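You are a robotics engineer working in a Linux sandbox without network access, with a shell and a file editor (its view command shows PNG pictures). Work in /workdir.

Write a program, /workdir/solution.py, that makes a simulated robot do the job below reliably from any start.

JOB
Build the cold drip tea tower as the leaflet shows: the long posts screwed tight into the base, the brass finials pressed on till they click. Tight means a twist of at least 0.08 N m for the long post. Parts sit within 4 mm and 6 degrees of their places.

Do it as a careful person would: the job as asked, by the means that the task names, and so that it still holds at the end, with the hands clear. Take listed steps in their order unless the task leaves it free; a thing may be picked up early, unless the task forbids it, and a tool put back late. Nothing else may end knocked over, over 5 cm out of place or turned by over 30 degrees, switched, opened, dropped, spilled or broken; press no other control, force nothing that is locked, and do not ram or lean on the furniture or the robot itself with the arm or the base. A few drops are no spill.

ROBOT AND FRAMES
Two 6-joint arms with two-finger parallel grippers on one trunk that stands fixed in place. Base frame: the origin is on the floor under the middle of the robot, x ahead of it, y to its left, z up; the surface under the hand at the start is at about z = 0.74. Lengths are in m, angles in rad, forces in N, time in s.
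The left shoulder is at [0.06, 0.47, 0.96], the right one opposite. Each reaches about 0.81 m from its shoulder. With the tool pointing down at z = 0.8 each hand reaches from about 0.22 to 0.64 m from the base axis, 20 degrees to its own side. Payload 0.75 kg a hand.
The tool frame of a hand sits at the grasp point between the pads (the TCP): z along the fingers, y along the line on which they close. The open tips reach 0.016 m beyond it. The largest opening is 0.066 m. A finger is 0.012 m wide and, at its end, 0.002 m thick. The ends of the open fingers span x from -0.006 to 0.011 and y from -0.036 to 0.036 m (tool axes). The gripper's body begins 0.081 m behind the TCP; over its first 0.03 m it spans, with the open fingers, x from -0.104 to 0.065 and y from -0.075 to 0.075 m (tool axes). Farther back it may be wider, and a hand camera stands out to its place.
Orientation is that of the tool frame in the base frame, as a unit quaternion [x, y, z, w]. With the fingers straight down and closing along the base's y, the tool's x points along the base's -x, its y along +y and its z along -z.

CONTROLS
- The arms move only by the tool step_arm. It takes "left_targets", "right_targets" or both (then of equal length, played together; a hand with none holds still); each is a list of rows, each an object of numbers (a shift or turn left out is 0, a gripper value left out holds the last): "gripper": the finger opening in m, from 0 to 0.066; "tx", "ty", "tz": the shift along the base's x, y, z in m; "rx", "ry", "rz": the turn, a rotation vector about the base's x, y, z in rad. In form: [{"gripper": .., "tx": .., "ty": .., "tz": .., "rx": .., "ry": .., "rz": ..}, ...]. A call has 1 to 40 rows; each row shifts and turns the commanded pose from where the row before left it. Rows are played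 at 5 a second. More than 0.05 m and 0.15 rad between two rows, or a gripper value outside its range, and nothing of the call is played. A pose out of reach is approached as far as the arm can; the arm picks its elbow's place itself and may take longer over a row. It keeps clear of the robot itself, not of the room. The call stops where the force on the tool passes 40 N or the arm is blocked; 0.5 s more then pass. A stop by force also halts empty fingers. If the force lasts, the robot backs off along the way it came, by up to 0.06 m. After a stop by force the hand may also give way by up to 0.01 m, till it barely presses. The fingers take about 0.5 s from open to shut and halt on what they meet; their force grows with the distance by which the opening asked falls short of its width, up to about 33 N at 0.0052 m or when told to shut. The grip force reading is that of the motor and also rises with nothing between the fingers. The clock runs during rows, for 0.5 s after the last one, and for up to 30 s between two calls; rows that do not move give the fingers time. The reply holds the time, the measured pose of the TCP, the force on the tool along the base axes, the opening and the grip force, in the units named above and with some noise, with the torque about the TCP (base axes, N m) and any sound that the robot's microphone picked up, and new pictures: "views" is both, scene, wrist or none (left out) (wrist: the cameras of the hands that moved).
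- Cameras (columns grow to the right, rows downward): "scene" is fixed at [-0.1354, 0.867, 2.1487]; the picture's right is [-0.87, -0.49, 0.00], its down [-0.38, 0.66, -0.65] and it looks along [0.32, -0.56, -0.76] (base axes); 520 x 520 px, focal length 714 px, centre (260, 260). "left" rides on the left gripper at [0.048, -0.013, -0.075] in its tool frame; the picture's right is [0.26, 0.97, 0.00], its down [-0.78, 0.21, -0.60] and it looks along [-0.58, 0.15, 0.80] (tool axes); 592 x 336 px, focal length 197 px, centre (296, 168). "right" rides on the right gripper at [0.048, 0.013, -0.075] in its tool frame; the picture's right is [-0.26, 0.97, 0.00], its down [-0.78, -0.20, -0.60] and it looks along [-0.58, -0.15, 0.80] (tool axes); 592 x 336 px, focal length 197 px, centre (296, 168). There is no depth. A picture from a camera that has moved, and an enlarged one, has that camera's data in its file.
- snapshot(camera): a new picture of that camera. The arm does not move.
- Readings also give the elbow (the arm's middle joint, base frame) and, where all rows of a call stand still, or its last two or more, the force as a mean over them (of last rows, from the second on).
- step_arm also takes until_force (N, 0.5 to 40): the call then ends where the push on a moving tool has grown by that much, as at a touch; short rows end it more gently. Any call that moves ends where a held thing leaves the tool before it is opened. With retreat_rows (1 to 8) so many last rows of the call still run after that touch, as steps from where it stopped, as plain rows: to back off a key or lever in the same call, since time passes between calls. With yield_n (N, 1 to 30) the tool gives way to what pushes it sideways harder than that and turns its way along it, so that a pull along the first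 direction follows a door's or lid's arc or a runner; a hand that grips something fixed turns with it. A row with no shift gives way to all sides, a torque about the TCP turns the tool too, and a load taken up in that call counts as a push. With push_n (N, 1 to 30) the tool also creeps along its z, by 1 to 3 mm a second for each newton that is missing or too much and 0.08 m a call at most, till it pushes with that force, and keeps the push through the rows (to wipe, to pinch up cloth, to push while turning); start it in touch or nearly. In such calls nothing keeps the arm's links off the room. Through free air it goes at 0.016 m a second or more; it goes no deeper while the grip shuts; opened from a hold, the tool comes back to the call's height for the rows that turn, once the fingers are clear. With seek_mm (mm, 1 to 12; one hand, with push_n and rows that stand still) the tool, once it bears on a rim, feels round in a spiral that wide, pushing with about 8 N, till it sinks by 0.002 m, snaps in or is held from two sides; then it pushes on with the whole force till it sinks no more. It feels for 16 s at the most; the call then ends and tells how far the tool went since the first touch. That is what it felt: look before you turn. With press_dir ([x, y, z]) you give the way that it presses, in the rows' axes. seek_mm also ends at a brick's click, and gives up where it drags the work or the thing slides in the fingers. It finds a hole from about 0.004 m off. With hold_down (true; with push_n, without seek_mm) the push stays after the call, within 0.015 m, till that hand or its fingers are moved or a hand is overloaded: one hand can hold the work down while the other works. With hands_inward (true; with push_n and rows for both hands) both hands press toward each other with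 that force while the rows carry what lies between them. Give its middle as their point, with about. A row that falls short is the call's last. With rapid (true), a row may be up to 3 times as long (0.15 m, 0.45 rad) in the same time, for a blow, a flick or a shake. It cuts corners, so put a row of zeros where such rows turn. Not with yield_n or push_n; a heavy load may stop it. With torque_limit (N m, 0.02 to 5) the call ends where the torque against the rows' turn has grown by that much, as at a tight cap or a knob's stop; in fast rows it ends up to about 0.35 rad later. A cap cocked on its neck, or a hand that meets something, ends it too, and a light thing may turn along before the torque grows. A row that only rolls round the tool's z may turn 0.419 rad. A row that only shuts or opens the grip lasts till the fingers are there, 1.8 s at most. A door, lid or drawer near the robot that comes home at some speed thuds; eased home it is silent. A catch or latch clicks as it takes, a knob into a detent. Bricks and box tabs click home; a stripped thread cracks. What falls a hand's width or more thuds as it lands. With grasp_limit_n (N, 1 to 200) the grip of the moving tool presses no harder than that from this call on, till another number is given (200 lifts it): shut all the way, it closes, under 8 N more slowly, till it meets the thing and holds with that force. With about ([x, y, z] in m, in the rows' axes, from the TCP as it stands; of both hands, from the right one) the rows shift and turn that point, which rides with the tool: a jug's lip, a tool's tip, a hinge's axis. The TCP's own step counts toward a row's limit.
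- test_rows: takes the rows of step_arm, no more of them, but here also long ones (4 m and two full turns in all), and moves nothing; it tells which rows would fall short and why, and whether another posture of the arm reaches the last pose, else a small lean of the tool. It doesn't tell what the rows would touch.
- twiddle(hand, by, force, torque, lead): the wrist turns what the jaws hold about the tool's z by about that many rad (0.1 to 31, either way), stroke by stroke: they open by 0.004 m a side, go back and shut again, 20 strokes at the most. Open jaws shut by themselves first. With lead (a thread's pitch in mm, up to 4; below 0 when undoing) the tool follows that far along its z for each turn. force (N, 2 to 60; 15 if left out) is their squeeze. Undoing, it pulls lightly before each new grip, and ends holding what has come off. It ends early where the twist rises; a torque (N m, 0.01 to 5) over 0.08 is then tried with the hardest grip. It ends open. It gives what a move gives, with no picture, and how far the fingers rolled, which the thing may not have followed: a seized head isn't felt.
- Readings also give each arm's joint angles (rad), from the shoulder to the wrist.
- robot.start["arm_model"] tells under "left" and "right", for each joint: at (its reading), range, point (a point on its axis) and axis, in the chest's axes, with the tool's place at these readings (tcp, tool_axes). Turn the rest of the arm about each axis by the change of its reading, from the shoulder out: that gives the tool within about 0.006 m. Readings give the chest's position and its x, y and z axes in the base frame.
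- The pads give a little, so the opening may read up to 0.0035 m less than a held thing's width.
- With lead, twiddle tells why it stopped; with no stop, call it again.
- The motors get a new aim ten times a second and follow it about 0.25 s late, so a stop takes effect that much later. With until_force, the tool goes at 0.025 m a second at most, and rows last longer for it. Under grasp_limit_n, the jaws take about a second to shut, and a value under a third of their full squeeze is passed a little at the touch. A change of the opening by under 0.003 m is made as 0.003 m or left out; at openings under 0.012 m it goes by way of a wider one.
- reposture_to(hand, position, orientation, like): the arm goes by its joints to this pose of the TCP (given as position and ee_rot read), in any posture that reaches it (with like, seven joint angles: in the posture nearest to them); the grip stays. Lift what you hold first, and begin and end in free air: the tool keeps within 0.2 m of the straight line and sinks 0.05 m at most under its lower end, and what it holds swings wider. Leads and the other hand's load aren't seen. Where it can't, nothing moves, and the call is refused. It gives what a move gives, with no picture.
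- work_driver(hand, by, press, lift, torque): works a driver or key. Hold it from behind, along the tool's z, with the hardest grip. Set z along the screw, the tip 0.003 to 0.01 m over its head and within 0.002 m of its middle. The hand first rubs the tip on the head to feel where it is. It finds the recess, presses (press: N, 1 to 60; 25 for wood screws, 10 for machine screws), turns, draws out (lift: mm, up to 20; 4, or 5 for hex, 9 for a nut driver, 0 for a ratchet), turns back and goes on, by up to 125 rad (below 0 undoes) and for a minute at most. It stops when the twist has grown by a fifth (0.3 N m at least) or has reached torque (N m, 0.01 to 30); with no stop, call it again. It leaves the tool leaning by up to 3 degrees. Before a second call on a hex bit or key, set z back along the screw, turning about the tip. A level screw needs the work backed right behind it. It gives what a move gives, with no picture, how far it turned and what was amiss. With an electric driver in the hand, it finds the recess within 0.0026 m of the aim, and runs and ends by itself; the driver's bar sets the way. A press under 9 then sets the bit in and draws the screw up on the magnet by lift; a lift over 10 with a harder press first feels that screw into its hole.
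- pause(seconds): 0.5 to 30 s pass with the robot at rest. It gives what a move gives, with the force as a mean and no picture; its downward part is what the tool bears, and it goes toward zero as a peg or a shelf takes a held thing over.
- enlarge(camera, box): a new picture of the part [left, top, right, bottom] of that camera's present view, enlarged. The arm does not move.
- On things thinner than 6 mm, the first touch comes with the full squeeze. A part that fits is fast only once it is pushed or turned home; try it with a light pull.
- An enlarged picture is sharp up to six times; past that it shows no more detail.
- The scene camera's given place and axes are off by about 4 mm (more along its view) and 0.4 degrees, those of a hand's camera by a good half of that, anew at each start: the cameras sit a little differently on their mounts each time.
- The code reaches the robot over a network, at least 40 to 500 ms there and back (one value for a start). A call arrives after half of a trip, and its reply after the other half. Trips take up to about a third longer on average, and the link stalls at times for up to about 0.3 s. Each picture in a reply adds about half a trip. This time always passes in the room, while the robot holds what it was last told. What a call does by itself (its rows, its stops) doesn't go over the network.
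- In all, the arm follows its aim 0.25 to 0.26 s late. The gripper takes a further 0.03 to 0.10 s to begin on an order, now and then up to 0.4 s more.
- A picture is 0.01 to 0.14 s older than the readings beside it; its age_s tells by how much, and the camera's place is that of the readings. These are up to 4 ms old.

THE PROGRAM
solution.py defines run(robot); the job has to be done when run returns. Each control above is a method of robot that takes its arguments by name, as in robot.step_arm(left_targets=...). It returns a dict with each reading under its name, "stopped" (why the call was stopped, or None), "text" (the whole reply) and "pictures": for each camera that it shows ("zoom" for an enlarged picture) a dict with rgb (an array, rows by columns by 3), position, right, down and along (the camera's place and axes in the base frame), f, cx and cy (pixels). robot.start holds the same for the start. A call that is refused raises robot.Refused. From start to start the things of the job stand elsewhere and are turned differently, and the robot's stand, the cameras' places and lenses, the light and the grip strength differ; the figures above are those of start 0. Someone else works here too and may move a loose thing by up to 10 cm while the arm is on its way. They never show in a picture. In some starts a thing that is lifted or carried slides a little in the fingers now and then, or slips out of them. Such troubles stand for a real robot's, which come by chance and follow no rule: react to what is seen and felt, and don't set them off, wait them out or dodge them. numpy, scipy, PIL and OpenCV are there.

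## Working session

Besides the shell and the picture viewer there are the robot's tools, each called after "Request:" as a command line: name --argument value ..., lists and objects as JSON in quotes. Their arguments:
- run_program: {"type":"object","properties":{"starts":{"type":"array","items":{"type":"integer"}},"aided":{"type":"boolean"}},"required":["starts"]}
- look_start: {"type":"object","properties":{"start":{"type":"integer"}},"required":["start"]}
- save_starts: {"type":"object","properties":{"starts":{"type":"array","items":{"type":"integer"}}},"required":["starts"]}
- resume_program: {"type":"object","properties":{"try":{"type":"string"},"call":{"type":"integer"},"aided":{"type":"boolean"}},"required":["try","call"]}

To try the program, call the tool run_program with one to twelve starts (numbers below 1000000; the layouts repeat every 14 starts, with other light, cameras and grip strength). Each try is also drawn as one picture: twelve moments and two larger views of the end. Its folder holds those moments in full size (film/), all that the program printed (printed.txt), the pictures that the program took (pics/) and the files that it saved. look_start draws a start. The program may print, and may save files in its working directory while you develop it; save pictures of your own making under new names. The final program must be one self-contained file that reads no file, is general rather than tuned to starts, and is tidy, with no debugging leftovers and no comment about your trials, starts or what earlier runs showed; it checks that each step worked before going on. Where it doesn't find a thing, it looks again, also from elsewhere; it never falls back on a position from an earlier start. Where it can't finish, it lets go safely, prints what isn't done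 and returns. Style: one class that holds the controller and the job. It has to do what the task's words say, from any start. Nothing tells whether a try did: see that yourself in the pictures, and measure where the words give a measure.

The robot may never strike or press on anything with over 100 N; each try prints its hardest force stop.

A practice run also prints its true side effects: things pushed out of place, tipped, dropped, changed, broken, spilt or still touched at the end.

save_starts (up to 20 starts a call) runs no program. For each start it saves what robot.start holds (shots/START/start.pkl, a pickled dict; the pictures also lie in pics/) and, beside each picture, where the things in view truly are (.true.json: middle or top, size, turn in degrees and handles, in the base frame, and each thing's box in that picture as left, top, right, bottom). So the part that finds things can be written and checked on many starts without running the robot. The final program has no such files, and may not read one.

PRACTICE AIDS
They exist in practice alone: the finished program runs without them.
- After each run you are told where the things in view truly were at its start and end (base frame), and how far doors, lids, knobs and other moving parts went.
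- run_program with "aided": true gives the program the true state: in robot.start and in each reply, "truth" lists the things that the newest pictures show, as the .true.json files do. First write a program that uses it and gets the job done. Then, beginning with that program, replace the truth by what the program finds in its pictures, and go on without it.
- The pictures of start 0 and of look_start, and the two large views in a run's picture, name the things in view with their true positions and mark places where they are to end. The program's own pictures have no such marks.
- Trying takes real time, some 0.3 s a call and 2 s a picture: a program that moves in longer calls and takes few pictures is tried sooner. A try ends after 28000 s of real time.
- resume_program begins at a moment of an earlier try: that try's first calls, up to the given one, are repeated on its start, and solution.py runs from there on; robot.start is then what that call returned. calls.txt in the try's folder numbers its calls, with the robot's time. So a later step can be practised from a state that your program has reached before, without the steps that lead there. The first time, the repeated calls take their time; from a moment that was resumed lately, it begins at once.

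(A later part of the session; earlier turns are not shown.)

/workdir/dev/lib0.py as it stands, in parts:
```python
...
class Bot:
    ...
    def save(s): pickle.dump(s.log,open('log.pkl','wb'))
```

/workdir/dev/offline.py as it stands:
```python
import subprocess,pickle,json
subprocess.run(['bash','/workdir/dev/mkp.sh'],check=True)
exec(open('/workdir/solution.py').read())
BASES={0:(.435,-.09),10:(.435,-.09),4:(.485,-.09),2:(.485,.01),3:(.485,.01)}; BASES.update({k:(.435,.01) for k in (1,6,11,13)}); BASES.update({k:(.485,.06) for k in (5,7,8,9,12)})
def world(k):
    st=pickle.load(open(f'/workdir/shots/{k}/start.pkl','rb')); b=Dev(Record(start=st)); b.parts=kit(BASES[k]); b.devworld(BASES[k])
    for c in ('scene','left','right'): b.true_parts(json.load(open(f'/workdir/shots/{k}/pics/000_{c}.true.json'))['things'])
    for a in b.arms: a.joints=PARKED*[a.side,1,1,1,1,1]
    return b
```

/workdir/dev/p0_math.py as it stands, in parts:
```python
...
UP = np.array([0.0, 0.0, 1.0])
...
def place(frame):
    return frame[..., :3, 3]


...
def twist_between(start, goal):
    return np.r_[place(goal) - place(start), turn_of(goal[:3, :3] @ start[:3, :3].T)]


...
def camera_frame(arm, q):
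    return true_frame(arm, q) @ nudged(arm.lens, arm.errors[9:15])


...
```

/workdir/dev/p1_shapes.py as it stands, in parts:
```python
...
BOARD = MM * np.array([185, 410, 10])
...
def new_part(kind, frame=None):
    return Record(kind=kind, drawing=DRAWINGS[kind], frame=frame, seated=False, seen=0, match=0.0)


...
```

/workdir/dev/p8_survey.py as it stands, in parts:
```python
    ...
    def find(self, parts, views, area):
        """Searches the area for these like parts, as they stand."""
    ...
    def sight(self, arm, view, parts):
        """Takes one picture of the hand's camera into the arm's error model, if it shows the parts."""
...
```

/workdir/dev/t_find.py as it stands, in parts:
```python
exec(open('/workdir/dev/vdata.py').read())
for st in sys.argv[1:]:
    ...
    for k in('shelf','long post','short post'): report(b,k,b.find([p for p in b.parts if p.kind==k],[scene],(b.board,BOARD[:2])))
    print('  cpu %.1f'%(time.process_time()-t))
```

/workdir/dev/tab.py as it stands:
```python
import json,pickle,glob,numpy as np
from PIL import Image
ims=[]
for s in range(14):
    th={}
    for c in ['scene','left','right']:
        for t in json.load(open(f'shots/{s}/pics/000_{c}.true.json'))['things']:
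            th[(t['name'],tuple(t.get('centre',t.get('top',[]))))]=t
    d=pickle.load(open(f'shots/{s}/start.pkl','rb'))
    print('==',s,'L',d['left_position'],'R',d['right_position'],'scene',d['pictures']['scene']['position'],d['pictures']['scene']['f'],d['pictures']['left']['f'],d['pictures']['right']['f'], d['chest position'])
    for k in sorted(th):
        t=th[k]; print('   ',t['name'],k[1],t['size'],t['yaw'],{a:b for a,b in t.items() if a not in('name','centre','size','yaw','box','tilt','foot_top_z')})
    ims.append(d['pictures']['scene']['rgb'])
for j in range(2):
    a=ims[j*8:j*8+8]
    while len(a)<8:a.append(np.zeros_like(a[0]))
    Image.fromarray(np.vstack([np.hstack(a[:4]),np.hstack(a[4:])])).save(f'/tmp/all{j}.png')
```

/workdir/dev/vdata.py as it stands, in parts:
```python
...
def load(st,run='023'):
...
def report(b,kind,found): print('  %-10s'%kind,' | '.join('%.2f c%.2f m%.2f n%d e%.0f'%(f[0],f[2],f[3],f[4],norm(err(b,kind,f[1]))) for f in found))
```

```bash
cd /workdir; python3 dev/tab.py | head -80; ls runs/023_start14; python3 - <<'E'
import pickle,numpy as np
from PIL import Image
V=pickle.load(open('runs/023_start14/V.pkl','rb'))
print([(v['tag'],v['name'],v['pic']['rgb'].shape) for v in V['views']])
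for t in V['truth']: print(t)
E
```

```text
== 0 L [0.3331, 0.1189, 1.0463] R [0.3457, -0.2351, 1.0613] scene [-0.1354  0.867   2.1487] 714.3 196.7 196.7 [-0.0001, -0.0, 0.9601]
    brass finial (0.287, -0.035, 0.763) [0.024, 0.024, 0.026] 145.0 {}
    brass finial (0.406, 0.268, 0.763) [0.024, 0.024, 0.026] -88.0 {}
    brass finial (0.473, 0.082, 0.763) [0.024, 0.024, 0.026] -36.0 {}
    globe lid (0.595, 0.084, 0.765) [0.052, 0.052, 0.031] 177.0 {}
    leaf glass (0.328, -0.265, 0.786) [0.065, 0.063, 0.072] -173.0 {}
    long post (0.565, -0.38, 0.836) [0.019, 0.019, 0.158] 90.0 {}
    long post (0.565, -0.31, 0.836) [0.019, 0.019, 0.158] 90.0 {}
    long post (0.565, -0.24, 0.836) [0.019, 0.019, 0.158] 90.0 {}
    ring shelf (0.34, 0.115, 0.767) [0.163, 0.164, 0.01] -90.0 {}
    ring shelf (0.52, 0.215, 0.767) [0.163, 0.164, 0.01] -90.0 {}
    short post (0.47, -0.38, 0.802) [0.019, 0.019, 0.105] -90.0 {}
    short post (0.47, -0.31, 0.802) [0.019, 0.019, 0.105] -90.0 {}
    short post (0.47, -0.24, 0.802) [0.019, 0.019, 0.105] -90.0 {}
    tea flask (0.469, -0.464, 0.795) [0.08, 0.08, 0.09] -35.0 {}
    tower base (0.435, -0.09, 0.761) [0.163, 0.164, 0.022] -90.0 {}
    water globe (0.35, -0.44, 0.817) [0.092, 0.09, 0.126] -90.0 {}
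== 1 L [0.3861, 0.1567, 0.9642] R [0.3214, -0.7223, 1.0613] scene [0.1988 0.5084 1.6864] 447.9 196.7 196.7 [0.0001, -0.0001, 0.9599]
    brass finial (0.406, 0.335, 0.763) [0.024, 0.024, 0.026] 83.0 {}
    brass finial (0.456, 0.199, 0.763) [0.024, 0.024, 0.026] 82.0 {}
    brass finial (0.514, 0.15, 0.763) [0.024, 0.024, 0.026] -148.0 {}
    drip tower board (0.435, 0.01, 0.765) [0.82, 0.37, 0.05] -90.0 {}
    leaf glass (0.485, -0.367, 0.786) [0.065, 0.063, 0.072] -18.0 {}
    long post (0.565, -0.28, 0.836) [0.019, 0.019, 0.158] 90.0 {}
    long post (0.565, -0.21, 0.836) [0.019, 0.019, 0.158] 90.0 {}
    long post (0.565, -0.14, 0.836) [0.019, 0.019, 0.158] 90.0 {}
    ring shelf (0.34, 0.215, 0.767) [0.163, 0.164, 0.01] -90.0 {}
    ring shelf (0.52, 0.315, 0.767) [0.163, 0.164, 0.01] -90.0 {}
    short post (0.47, -0.28, 0.802) [0.019, 0.019, 0.105] -90.0 {}
    short post (0.47, -0.21, 0.802) [0.019, 0.019, 0.105] -90.0 {}
    short post (0.47, -0.14, 0.802) [0.019, 0.019, 0.105] -90.0 {}
    tea flask (0.32, -0.198, 0.795) [0.08, 0.08, 0.09] 7.0 {}
    tower base (0.435, 0.01, 0.761) [0.163, 0.164, 0.022] -90.0 {}
    water globe (0.35, -0.34, 0.817) [0.092, 0.09, 0.126] -90.0 {}
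== 2 L [0.3414, 0.0929, 1.011] R [0.3168, -0.1563, 1.0649] scene [ 0.107  -0.8697  1.8114] 699.8 196.7 196.7 [-0.0001, -0.0, 0.9599]
    brass finial (0.35, 0.053, 0.763) [0.024, 0.024, 0.026] 49.0 {}
    brass finial (0.51, 0.148, 0.763) [0.024, 0.024, 0.026] -174.0 {}
    brass finial (0.666, 0.165, 0.763) [0.024, 0.024, 0.026] 161.0 {}
    globe lid (0.625, -0.03, 0.765) [0.052, 0.052, 0.031] -90.0 {}
    leaf glass (0.517, -0.36, 0.786) [0.065, 0.063, 0.072] 86.0 {}
    long post (0.615, -0.28, 0.836) [0.019, 0.019, 0.158] 90.0 {}
    long post (0.615, -0.21, 0.836) [0.019, 0.019, 0.158] 90.0 {}
    long post (0.615, -0.14, 0.836) [0.019, 0.019, 0.158] 90.0 {}
    ring shelf (0.39, 0.215, 0.767) [0.163, 0.164, 0.01] -90.0 {}
    ring shelf (0.57, 0.315, 0.767) [0.163, 0.164, 0.01] -90.0 {}
    short post (0.52, -0.28, 0.802) [0.019, 0.019, 0.105] -90.0 {}
    short post (0.52, -0.21, 0.802) [0.019, 0.019, 0.105] -90.0 {}
    short post (0.52, -0.14, 0.802) [0.019, 0.019, 0.105] -90.0 {}
    tea flask (0.358, -0.16, 0.795) [0.08, 0.08, 0.09] -166.0 {}
    tower base (0.485, 0.01, 0.761) [0.163, 0.164, 0.022] -90.0 {}
    water globe (0.344, -0.413, 0.803) [0.092, 0.09, 0.126] -109.0 {}
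== 3 L [0.3396, 0.0959, 0.984] R [0.3619, -0.209, 1.0519] scene [-0.0485  0.8243  2.2611] 714.3 196.7 196.7 [0.0001, -0.0001, 0.96]
    brass finial (0.369, 0.089, 0.763) [0.024, 0.024, 0.026] -168.0 {}
    brass finial (0.443, 0.329, 0.763) [0.024, 0.024, 0.026] 5.0 {}
    brass finial (0.549, 0.145, 0.763) [0.024, 0.024, 0.026] 26.0 {}
    globe lid (0.625, -0.03, 0.765) [0.052, 0.052, 0.031] -90.0 {}
    leaf glass (0.583, -0.387, 0.786) [0.065, 0.063, 0.072] 34.0 {}
    long post (0.615, -0.28, 0.836) [0.019, 0.019, 0.158] 90.0 {}
    long post (0.615, -0.21, 0.836) [0.019, 0.019, 0.158] 90.0 {}
    long post (0.615, -0.14, 0.836) [0.019, 0.019, 0.158] 90.0 {}
    ring shelf (0.39, 0.215, 0.767) [0.163, 0.164, 0.01] -90.0 {}
    ring shelf (0.57, 0.315, 0.767) [0.163, 0.164, 0.01] -90.0 {}
    short post (0.52, -0.28, 0.802) [0.019, 0.019, 0.105] -90.0 {}
    short post (0.52, -0.21, 0.802) [0.019, 0.019, 0.105] -90.0 {}
    short post (0.52, -0.14, 0.802) [0.019, 0.019, 0.105] -90.0 {}
    tea flask (0.335, -0.013, 0.795) [0.08, 0.08, 0.09] -65.0 {}
    tower base (0.485, 0.01, 0.761) [0.163, 0.164, 0.022] -90.0 {}
    water globe (0.423, -0.21, 0.813) [0.092, 0.09, 0.126] -170.0 {}
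== 4 L [0.3505, 0.0407, 0.9944] R [0.387, -0.3037, 0.9991] scene [0.2836 0.5169 1.5384] 509.8 196.7 196.7 [-0.0001, 0.0, 0.96]
    brass finial (0.359, -0.019, 0.763) [0.024, 0.024, 0.026] 45.0 {}
    brass finial (0.656, -0.34, 0.763) [0.024, 0.024, 0.026] 95.0 {}
    brass finial (0.656, 0.104, 0.763) [0.024, 0.024, 0.026] -57.0 {}
    globe lid (0.538, 0.078, 0.765) [0.052, 0.052, 0.031] -56.0 {}
    leaf glass (0.44, -0.354, 0.786) [0.065, 0.063, 0.072] 24.0 {}
    long post (0.615, -0.38, 0.836) [0.019, 0.019, 0.158] 90.0 {}
    long post (0.615, -0.31, 0.836) [0.019, 0.019, 0.158] 90.0 {}
    long post (0.615, -0.24, 0.836) [0.019, 0.019, 0.158] 90.0 {}
    ring shelf (0.39, 0.115, 0.767) [0.163, 0.164, 0.01] -90.0 {}
    ring shelf (0.57, 0.215, 0.767) [0.163, 0.164, 0.01] -90.0 {}
    short post (0.52, -0.38, 0.802) [0.019, 0.019, 0.105] -90.0 {}
D.pkl
V.pkl
calls.txt
film
film.png
pics
printed.txt
solution.py
[('whole', 'scene', (520, 520, 3)), ('tile', 'scene', (520, 520, 3)), ('tile', 'scene', (520, 520, 3)), ('tile', 'scene', (520, 520, 3)), ('tile', 'scene', (520, 520, 3)), ('tile', 'scene', (520, 520, 3)), ('tile', 'scene', (520, 520, 3)), ('tile', 'scene', (520, 520, 3)), ('tile', 'scene', (520, 520, 3)), ('cal', 'left', (336, 592, 3)), ('cal', 'left', (336, 592, 3)), ('cal', 'left', (336, 592, 3)), ('cal', 'left', (336, 592, 3)), ('cal', 'left', (336, 592, 3)), ('cal', 'left', (336, 592, 3)), ('cal', 'left', (336, 592, 3)), ('cal', 'left', (336, 592, 3)), ('cal', 'right', (336, 592, 3)), ('cal', 'right', (336, 592, 3)), ('cal', 'right', (336, 592, 3)), ('cal', 'right', (336, 592, 3)), ('cal', 'right', (336, 592, 3)), ('cal', 'right', (336, 592, 3)), ('cal', 'right', (336, 592, 3)), ('cal', 'right', (336, 592, 3)), ('flask', 'right', (336, 592, 3)), ('glass',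 'right', (336, 592, 3)), ('globe', 'right', (336, 592, 3)), ('lid', 'left', (336, 592, 3))]
{'name': 'ring shelf', 'centre': [0.52, 0.215, 0.767], 'size': [0.163, 0.164, 0.01], 'yaw': -90.0, 'tilt': 0, 'foot_top_z': [0.762, 0.772]}
{'name': 'ring shelf', 'centre': [0.34, 0.115, 0.767], 'size': [0.163, 0.164, 0.01], 'yaw': -90.0, 'tilt': 0, 'foot_top_z': [0.762, 0.772]}
{'name': 'short post', 'centre': [0.47, -0.24, 0.802], 'size': [0.019, 0.019, 0.105], 'yaw': -90.0, 'tilt': 0, 'foot_top_z': [0.75, 0.855]}
{'name': 'short post', 'centre': [0.47, -0.31, 0.802], 'size': [0.019, 0.019, 0.105], 'yaw': -90.0, 'tilt': 0, 'foot_top_z': [0.75, 0.855]}
{'name': 'short post', 'centre': [0.47, -0.38, 0.802], 'size': [0.019, 0.019, 0.105], 'yaw': -90.0, 'tilt': 0, 'foot_top_z': [0.75, 0.855]}
{'name': 'tea flask', 'centre': [0.469, -0.464, 0.795], 'size': [0.08, 0.08, 0.09], 'yaw': -35.0, 'tilt': 0, 'foot_top_z': [0.75, 0.84]}
{'name': 'leaf glass', 'centre': [0.328, -0.265, 0.786], 'size': [0.065, 0.063, 0.072], 'yaw': -173.0, 'tilt': 0, 'foot_top_z': [0.75, 0.822]}
{'name': 'water globe', 'centre': [0.35, -0.44, 0.817], 'size': [0.092, 0.09, 0.126], 'yaw': -90.0, 'tilt': 0, 'foot_top_z': [0.754, 0.88]}
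{'name': 'globe lid', 'centre': [0.595, 0.084, 0.765], 'size': [0.052, 0.052, 0.031], 'yaw': 177.0, 'tilt': 0, 'foot_top_z': [0.75, 0.781]}
{'name': 'long post', 'centre': [0.565, -0.24, 0.836], 'size': [0.019, 0.019, 0.158], 'yaw': 90.0, 'tilt': 0, 'foot_top_z': [0.757, 0.915]}
{'name': 'brass finial', 'centre': [0.473, 0.082, 0.763], 'size': [0.024, 0.024, 0.026], 'yaw': -36.0, 'tilt': 0, 'foot_top_z': [0.75, 0.776]}
{'name': 'long post', 'centre': [0.565, -0.31, 0.836], 'size': [0.019, 0.019, 0.158], 'yaw': 90.0, 'tilt': 0, 'foot_top_z': [0.757, 0.915]}
{'name': 'brass finial', 'centre': [0.406, 0.268, 0.763], 'size': [0.024, 0.024, 0.026], 'yaw': -88.0, 'tilt': 0, 'foot_top_z': [0.75, 0.776]}
{'name': 'long post', 'centre': [0.565, -0.38, 0.836], 'size': [0.019, 0.019, 0.158], 'yaw': 90.0, 'tilt': 0, 'foot_top_z': [0.757, 0.915]}
{'name': 'brass finial', 'centre': [0.287, -0.035, 0.763], 'size': [0.024, 0.024, 0.026], 'yaw': 145.0, 'tilt': 0, 'foot_top_z': [0.75, 0.776]}
{'name': 'tower base', 'centre': [0.435, -0.09, 0.761], 'size': [0.163, 0.164, 0.022], 'yaw': -90.0, 'tilt': 0, 'foot_top_z': [0.75, 0.772]}
{'name': 'drip tower leaflet', 'centre': [0.796, 0.014, 0.873], 'size': [0.42, 0.193, 0.265], 'yaw': -90.0, 'tilt': 0, 'foot_top_z': [0.74, 1.005]}
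{'name': 'wiper cage', 'centre': [0.47, -0.9, 0.775], 'size': [0.108, 0.108, 0.07], 'yaw': -90.0, 'tilt': 0, 'foot_top_z': [0.74, 0.81]}
{'name': 'drip tower board', 'centre': [0.435, -0.09, 0.765], 'size': [0.82, 0.37, 0.05], 'yaw': -90.0, 'tilt': 0, 'foot_top_z': [0.74, 0.79]}Traceback (most recent call last):
  File "/workdir/dev/tab.py", line 12, in <module>
    t=th[k]; print('   ',t['name'],k[1],t['size'],t['yaw'],{a:b for a,b in t.items() if a not in('name','centre','size','yaw','box','tilt','foot_top_z')})
             ~~~~~^^^^^^^^^^^^^^^^^^^^^^^^^^^^^^^^^^^^^^^^^^^^^^^^^^^^^^^^^^^^^^^^^^^^^^^^^^^^^^^^^^^^^^^^^^^^^^^^^^^^^^^^^^^^^^^^^^^^^^^^^^^^^^^^^^^^^^^^
BrokenPipeError: [Errno 32] Broken pipe
```

View /workdir/start0/pics/000_scene.png

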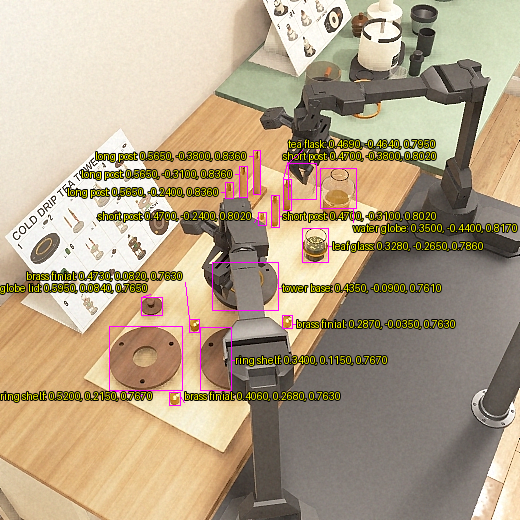

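```bash
cd /workdir; cat > dev/t_close.py <<'E'
import pickle,numpy as np,cv2,sys
from PIL import Image
for kind in ('glass','globe','flask','lid','finial'):
    ims=[]
    for st in (14,16,18,19,22,23,25,27):
        V=pickle.load(open(f'/workdir/runs/023_start{st}/V.pkl','rb'))
        for v in V['views']:
            if v['tag']==kind:
                im=np.ascontiguousarray(v['pic']['rgb'][:,96:496]); cv2.putText(im,str(st),(5,20),0,.7,(255,0,0),2); ims.append(im)
    ims=ims[:8]
    while len(ims)%4: ims.append(ims[0]*0)
    Image.fromarray(np.vstack([np.hstack(ims[k:k+4]) for k in range(0,len(ims),4)])).save(f'/tmp/c_{kind}.png')
E
python3 dev/t_close.py
```

```text
(no output)
```

View /tmp/c_glass.png

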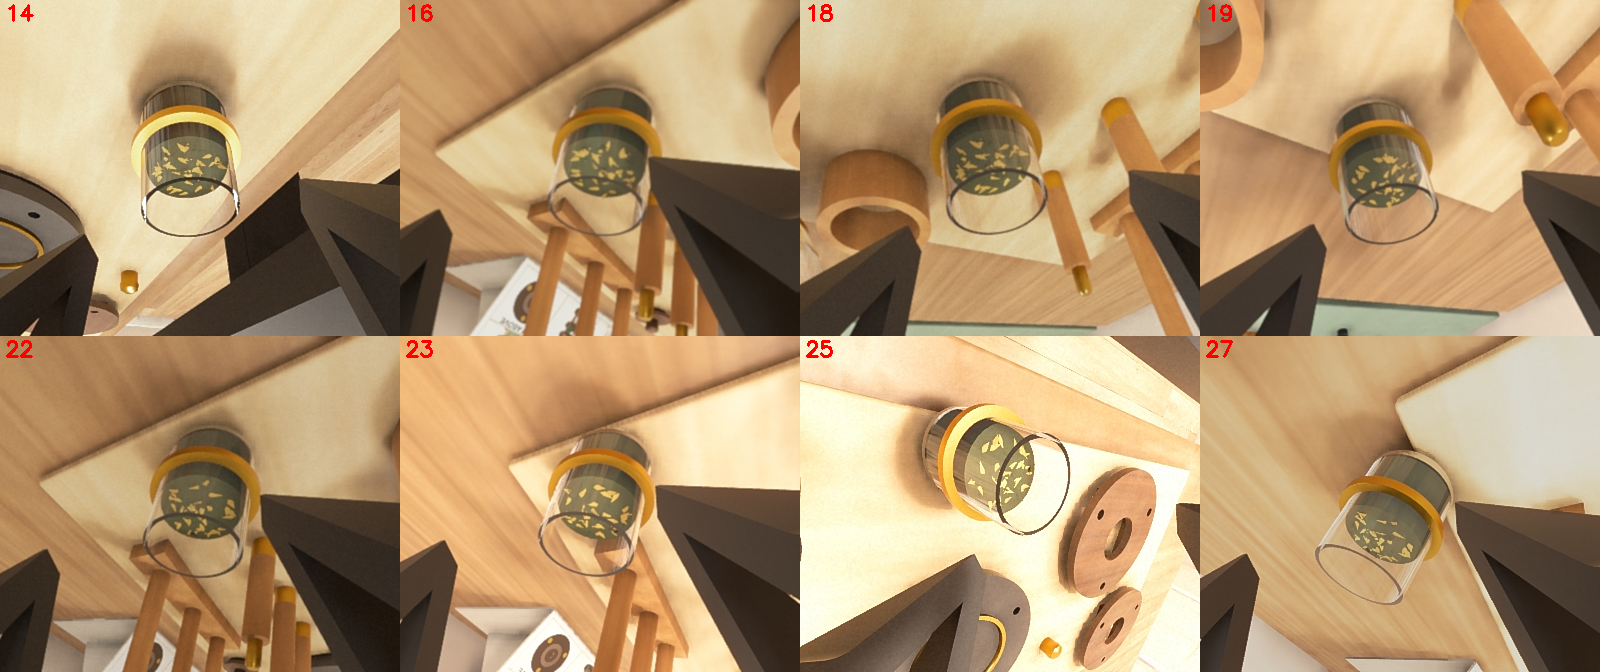

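View /tmp/c_globe.png

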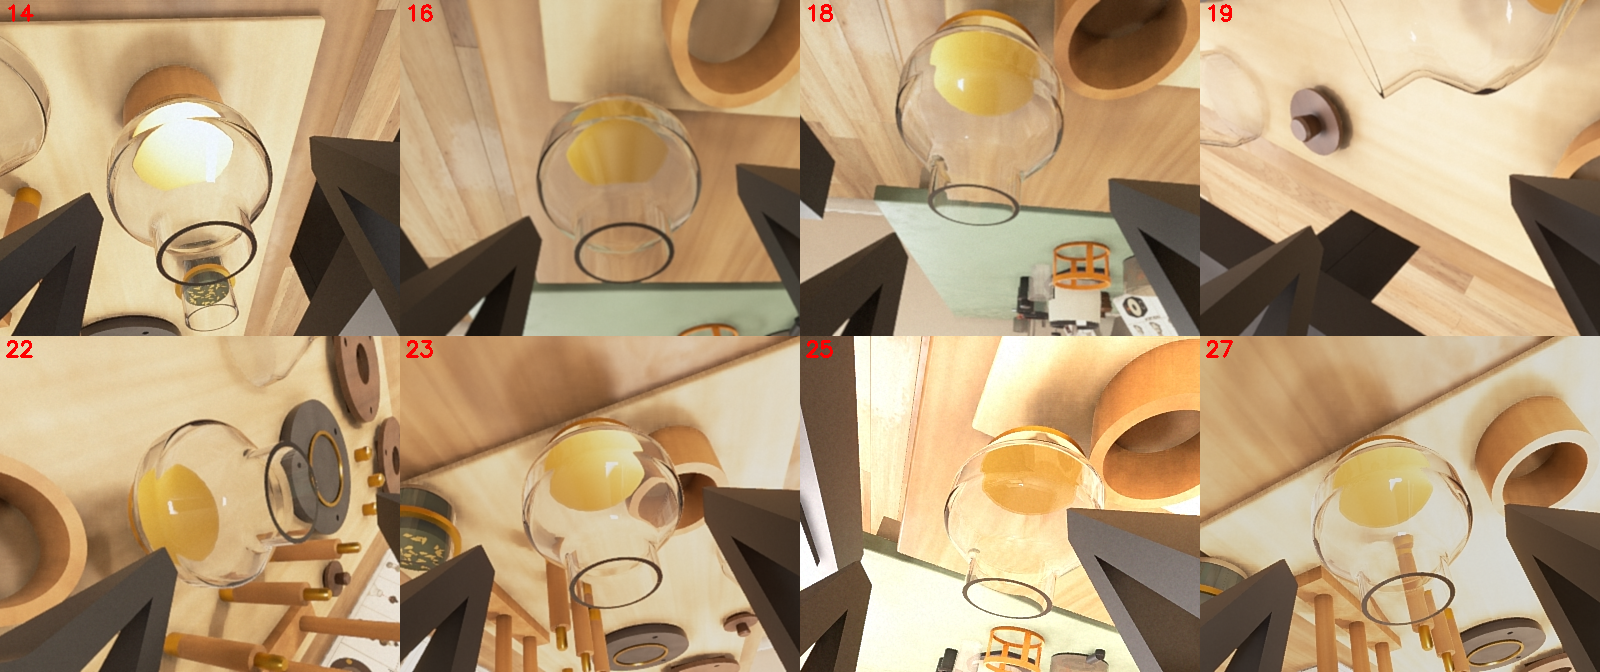

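```bash
cd /workdir; ls /tmp/*.png | head -60; ls runs; ls runs/023_start19/pics | head -50; cat runs/023_start19/printed.txt | head
```

```text
/tmp/all0.png
/tmp/all1.png
/tmp/c_finial.png
/tmp/c_flask.png
/tmp/c_glass.png
/tmp/c_globe.png
/tmp/c_lid.png
/tmp/m.png
/tmp/m1.png
/tmp/m2.png
/tmp/r.png
/tmp/v_14_00_whole.png
/tmp/v_14_01_tile.png
/tmp/v_14_02_tile.png
/tmp/v_14_03_tile.png
/tmp/v_14_04_tile.png
/tmp/v_14_05_tile.png
/tmp/v_14_06_tile.png
/tmp/v_14_07_tile.png
/tmp/v_14_08_tile.png
/tmp/v_14_09_cal.png
/tmp/v_14_10_cal.png
/tmp/v_14_11_cal.png
/tmp/v_14_12_cal.png
/tmp/v_14_13_cal.png
/tmp/v_14_14_cal.png
/tmp/v_14_15_cal.png
/tmp/v_14_16_cal.png
/tmp/v_14_17_cal.png
/tmp/v_14_18_cal.png
/tmp/v_14_19_cal.png
/tmp/v_14_20_cal.png
/tmp/v_14_21_cal.png
/tmp/v_14_22_cal.png
/tmp/v_14_23_cal.png
/tmp/v_14_24_cal.png
/tmp/v_14_25_flask.png
/tmp/v_14_26_glass.png
/tmp/v_14_27_globe.png
/tmp/v_14_28_lid.png
/tmp/v_16_00_whole.png
/tmp/v_16_01_tile.png
/tmp/v_16_02_tile.png
/tmp/v_16_03_tile.png
/tmp/v_16_04_tile.png
/tmp/v_16_05_tile.png
/tmp/v_16_06_tile.png
/tmp/v_16_07_tile.png
/tmp/v_16_08_tile.png
/tmp/v_16_09_cal.png
/tmp/v_16_10_cal.png
/tmp/v_16_11_cal.png
/tmp/v_16_12_cal.png
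/tmp/v_16_13_cal.png
/tmp/v_16_14_cal.png
/tmp/v_16_15_cal.png
/tmp/v_16_16_cal.png
/tmp/v_16_17_cal.png
/tmp/v_16_18_cal.png
/tmp/v_16_19_cal.png
002_start1
003_start9
004_start0
005_start6
006_start2
007_start6
008_start6
009_start6
010_start6
011_start6
012_start6
013_start6
014_start6
015_start6
016_start6
017_start6
018_start6
019_start6
020_start6
021_start0
021_start2
021_start3
021_start4
022_start6
023_start14
023_start15
023_start16
023_start17
023_start18
023_start19
023_start21
023_start22
023_start23
023_start25
023_start26
023_start27
000_left.json
000_left.png
000_right.json
000_right.png
000_scene.json
000_scene.png
006_scene.json
006_scene.png
007_zoom.json
007_zoom.png
008_zoom.json
008_zoom.png
009_zoom.json
009_zoom.png
010_zoom.json
010_zoom.png
011_zoom.json
011_zoom.png
012_zoom.json
012_zoom.png
013_zoom.json
013_zoom.png
014_zoom.json
014_zoom.png
018_left.json
018_left.png
022_left.json
022_left.png
026_left.json
026_left.png
030_left.json
030_left.png
033_left.json
033_left.png
037_left.json
037_left.png
041_left.json
041_left.png
045_left.json
045_left.png
050_right.json
050_right.png
054_right.json
054_right.png
058_right.json
058_right.png
062_right.json
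062_right.png
065_right.json
065_right.png
```

View /tmp/c_flask.png

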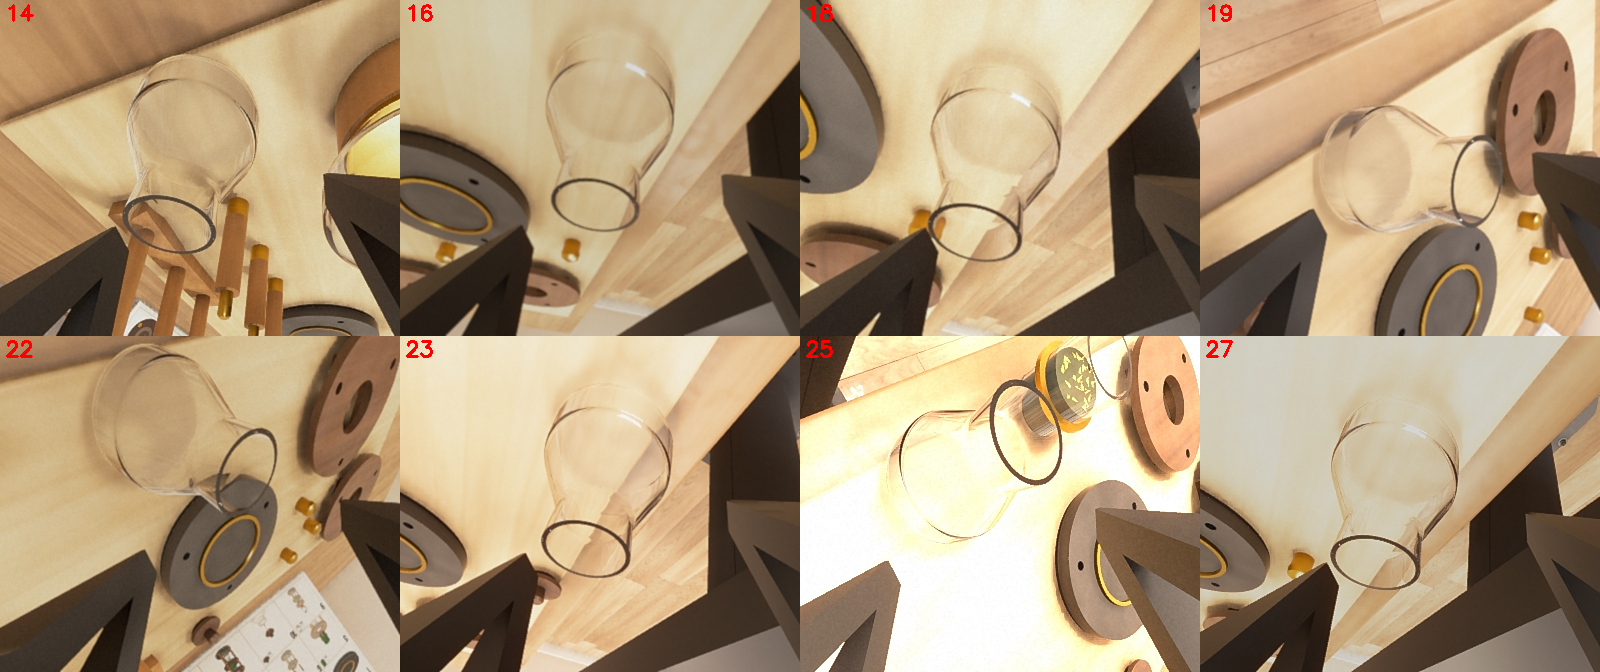

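```bash
cd /workdir; cat > dev/t_reg.py <<'E'
exec(open('/workdir/dev/vdata.py').read())
for st in sys.argv[1:]:
    b,scene,views=load(st); t=time.process_time(); print('start',st)
    b.board=np.array([.47,0,.75]); b.parts=[new_part(k) for k in ['base']+['shelf']*2]; b.base=b.parts[0]
    report(b,'base',b.find([b.base],[scene],(b.board,(.16,.3)))); b.board=place(b.base.frame)*[1,1,0]+.75*UP
    report(b,'shelf',b.find(b.parts[1:],[scene],(b.board,BOARD[:2])))
    good=[]
    for v in views:
        if v.tag=='cal':
            F=camera_frame(v.camera.arm,v.camera.joints); ok=b.sight(v.camera.arm,v,b.parts); n=sum(p.seen for p in b.parts)
            print('  ',v.camera.name,ok,n,'%.2f'%(sum(p.seen*p.match for p in b.parts)/max(n,1)),twist_between(F,v.camera.frame)*1e3)
            if ok: good.append(v)
    print('  cpu %.1f'%(time.process_time()-t))
E
cd dev; export OMP_NUM_THREADS=1; (python3 t_reg.py 14 16 > /tmp/o1 2>&1 & sleep 3; python3 t_reg.py 18 22 > /tmp/o2 2>&1; wait); cat /tmp/o1 /tmp/o2
```

```text
start 14
  base       0.71 c0.54 m0.73 n272 e1 | 0.27 c0.26 m0.25 n276 e318 | 0.25 c0.22 m0.24 n275 e225 | 0.10 c0.13 m0.14 n272 e221
  shelf      0.75 c0.68 m0.89 n169 e3 | 0.72 c0.61 m0.89 n168 e2 | 0.12 c0.12 m0.19 n169 e485 | 0.12 c0.14 m0.14 n170 e555 | 0.09 c0.13 m0.16 n169 e392
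   left True 315 0.77 [ -7.4 -20.3  12.3  89.2 -69.2 -47.4]
   left True 477 0.89 [  1.6   4.9  -9.8 -31.2  13.  -17. ]
   left True 404 0.86 [  7.1   8.6   0.8 -25.8  11.5 -10.6]
   left True 278 0.73 [-2.9  0.9 -2.5 -4.5  3.9 -0.3]
   left True 438 0.84 [ 0.6  1.2 -0.7 -1.  -3.9  7.5]
   left True 424 0.83 [-0.4  1.2 -2.  -4.2 -0.2  2.1]
   left True 530 0.90 [ 1.8  1.  -2.3 -4.3 -3.8 -6. ]
   left True 252 0.92 [ -2.2  -2.3  -2.1   0.4 -10.   -0.2]
   right True 341 0.86 [ -5.9  -3.1  -5.1 -28.2 -44.5  36.9]
   right True 306 0.88 [ 0.9  2.3 -0.2 -0.7 19.1  6.6]
   right True 486 0.93 [ 8.   1.  -1.9  4.  18.8 10.4]
   right True 607 0.85 [ 1.3  4.4  2.5 -9.7  0.2  0.4]
   right True 195 0.71 [-0.3 -1.5 -0.6 -2.9 -2.2 -0.7]
   right True 439 0.82 [ 0.7  1.3 -0.5 -6.4 -0.  -0.3]
   right True 122 0.74 [-0.4  2.3  0.8  2.3  5.  -1.6]
   right True 194 0.62 [-1.1  2.1  0.5  3.8  5.9 -4.8]
  cpu 7.7
start 16
  base       0.71 c0.74 m0.71 n271 e19 | 0.29 c0.25 m0.27 n271 e222 | 0.28 c0.23 m0.28 n270 e300 | 0.11 c0.15 m0.10 n271 e120
  shelf      0.63 c0.60 m0.64 n170 e20 | 0.60 c0.53 m0.65 n170 e23 | 0.20 c0.18 m0.25 n73 e604 | 0.11 c0.17 m0.22 n167 e531 | 0.09 c0.14 m0.21 n169 e391
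   left True 269 0.82 [-18.3   5.6  -2.4 -88.9   6.6  22.9]
   left True 513 0.71 [ -6.  -14.7  -1.   12.8  13.3  -4.6]
   left True 493 0.68 [-2.6  3.2 -4.4  9.9 12.  15.4]
   left True 289 0.77 [  0.4   3.3   1.    7.1   0.4 -10.3]
   left True 428 0.69 [  1.7   4.7  -5.3 -16.5  -2.  -15.7]
   left True 429 0.71 [ 2.1  1.2 -1.2 -3.9  0.  -7.4]
   left True 440 0.76 [  3.1 -10.7   6.   21.   18.7   7.3]
   left True 443 0.68 [-2.2 -0.8  3.5 -8.1 -2.4 -2. ]
   right True 348 0.86 [ -8.  -23.7   1.8  33.5  53.3 -30.8]
   right True 283 0.87 [-8.9  1.8 -3.4 12.6 -4.5 11. ]
   right True 539 0.74 [ 9.2 -0.7  1.4  3.7 19.1  6.5]
   right True 532 0.76 [4.1 0.6 1.5 1.4 6.9 2.5]
   right True 193 0.85 [-1.4 -0.8  0.5 -2.3 -1.  -4. ]
   right True 429 0.75 [ 0.4  0.7  2.1 -1.3  3.9 -2.8]
   right True 109 0.57 [-1.4  0.5 -1.3 -4.6  2.1  0.9]
   right True 166 0.64 [-1.  -1.6 -0.1  4.5  3.2 -2.3]
  cpu 7.5
start 18
  base       0.70 c0.64 m0.70 n264 e12 | 0.34 c0.28 m0.39 n208 e307 | 0.11 c0.13 m0.10 n127 e145 | 0.10 c0.15 m0.20 n182 e181
  shelf      0.61 c0.51 m0.66 n122 e18 | 0.15 c0.20 m0.25 n169 e571 | 0.11 c0.14 m0.20 n169 e444 | 0.00 c0.15 m0.00 n0 e251 | 0.00 c0.14 m0.00 n0 e93
   left True 403 0.71 [ -9.   -1.8  -7.2  31.5 -48.4 -55. ]
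   left True 374 0.83 [ -8.9 -11.   -3.1  30.4   1.7  -1.3]
   left True 279 0.72 [ -6.6 -11.4  -4.4  36.6 -18.5  20.7]
   left True 335 0.74 [ 3.7  5.2  1.3 10.   1.6 -1. ]
   left True 491 0.60 [ 4.8 -5.5  1.2 -5.   2.8 -6.6]
   left True 431 0.69 [ 4.3  0.1  2.6 -2.4  1.6 -2.7]
   left True 380 0.70 [ -4.1  -6.1   7.1   3.3 -17.9   8.6]
   left True 128 0.94 [ 2.1 -0.5  3.7 -8.3 -6.   0.5]
   right True 311 0.82 [-17.3  14.4  -9.1 -73.2 -31.   -3.2]
   right True 190 0.92 [-0.5 -7.2 -0.4 10.4  7.7 15.1]
   right True 329 0.91 [ 2.  -6.8 -0.7 26.9 -7.1  2.2]
   right True 408 0.76 [ -3.1   2.5   1.1 -14.2   6.3   4.3]
   right True 224 0.76 [ 0.3 -1.6  1.1 12.3 -2.5 -9.4]
   right True 303 0.79 [ 0.1 -0.2  1.  -1.1 -0.9  1.9]
   right True 144 0.51 [ 0.7 -1.   0.6  7.6 -9.3  1.9]
   right True 231 0.60 [ 1.3 -5.9  7.3 10.5 -1.8  3.7]
  cpu 6.5
start 22
  base       0.68 c0.75 m0.71 n272 e10 | 0.30 c0.23 m0.27 n271 e220 | 0.22 c0.20 m0.19 n274 e235 | 0.13 c0.21 m0.13 n201 e371
  shelf      0.63 c0.54 m0.71 n170 e11 | 0.61 c0.50 m0.70 n169 e13 | 0.16 c0.20 m0.15 n150 e631 | 0.15 c0.19 m0.26 n105 e578 | 0.11 c0.14 m0.15 n169 e448
   left True 235 0.94 [-19.2  -0.8  -7.3  18.9 -70.8 -46.5]
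   left True 422 0.73 [  6.6 -11.6   6.1  27.8  16.5  -5.4]
   left True 480 0.74 [ 3.4 -6.   1.8 14.6  3.8 26.4]
   left True 263 0.81 [-0.7  2.  -1.6 -0.5 -8.5  5.5]
   left True 381 0.72 [  2.5   2.1  -2.4 -13.8  -8.3  -5.9]
   left True 363 0.74 [  1.6   3.1  -1.3  -0.1  -2.8 -13.7]
   left True 460 0.66 [  6.8 -15.9   6.5  14.3  20.4   5. ]
   left True 403 0.68 [ 0.8 -4.7  5.7 -2.6 -1.1  0.5]
   right True 325 0.89 [ -9.1 -12.1  -5.   38.2  16.1 -58.2]
   right True 165 0.94 [-3.6 -0.5 -0.  -9.9 -4.5  0.9]
   right True 510 0.85 [ 8.6  3.8  4.7 -3.3 27.   4.3]
   right True 509 0.80 [ 4.   3.6  4.1 -2.6  9.3  1.8]
   right True 123 0.76 [ 0.8 -0.3  1.7 -0.8  0.9 -7.1]
   right True 396 0.91 [ 0.2  1.5  0.6 -1.4  4.6 -5.6]
   right True 76 0.51 [-0.3 -1.1  0.9 -1.1  4.2 -1.6]
   right True 111 0.71 [-0.9 -0.9 -0.2  1.4  4.6 -0.8]
  cpu 7.1
```

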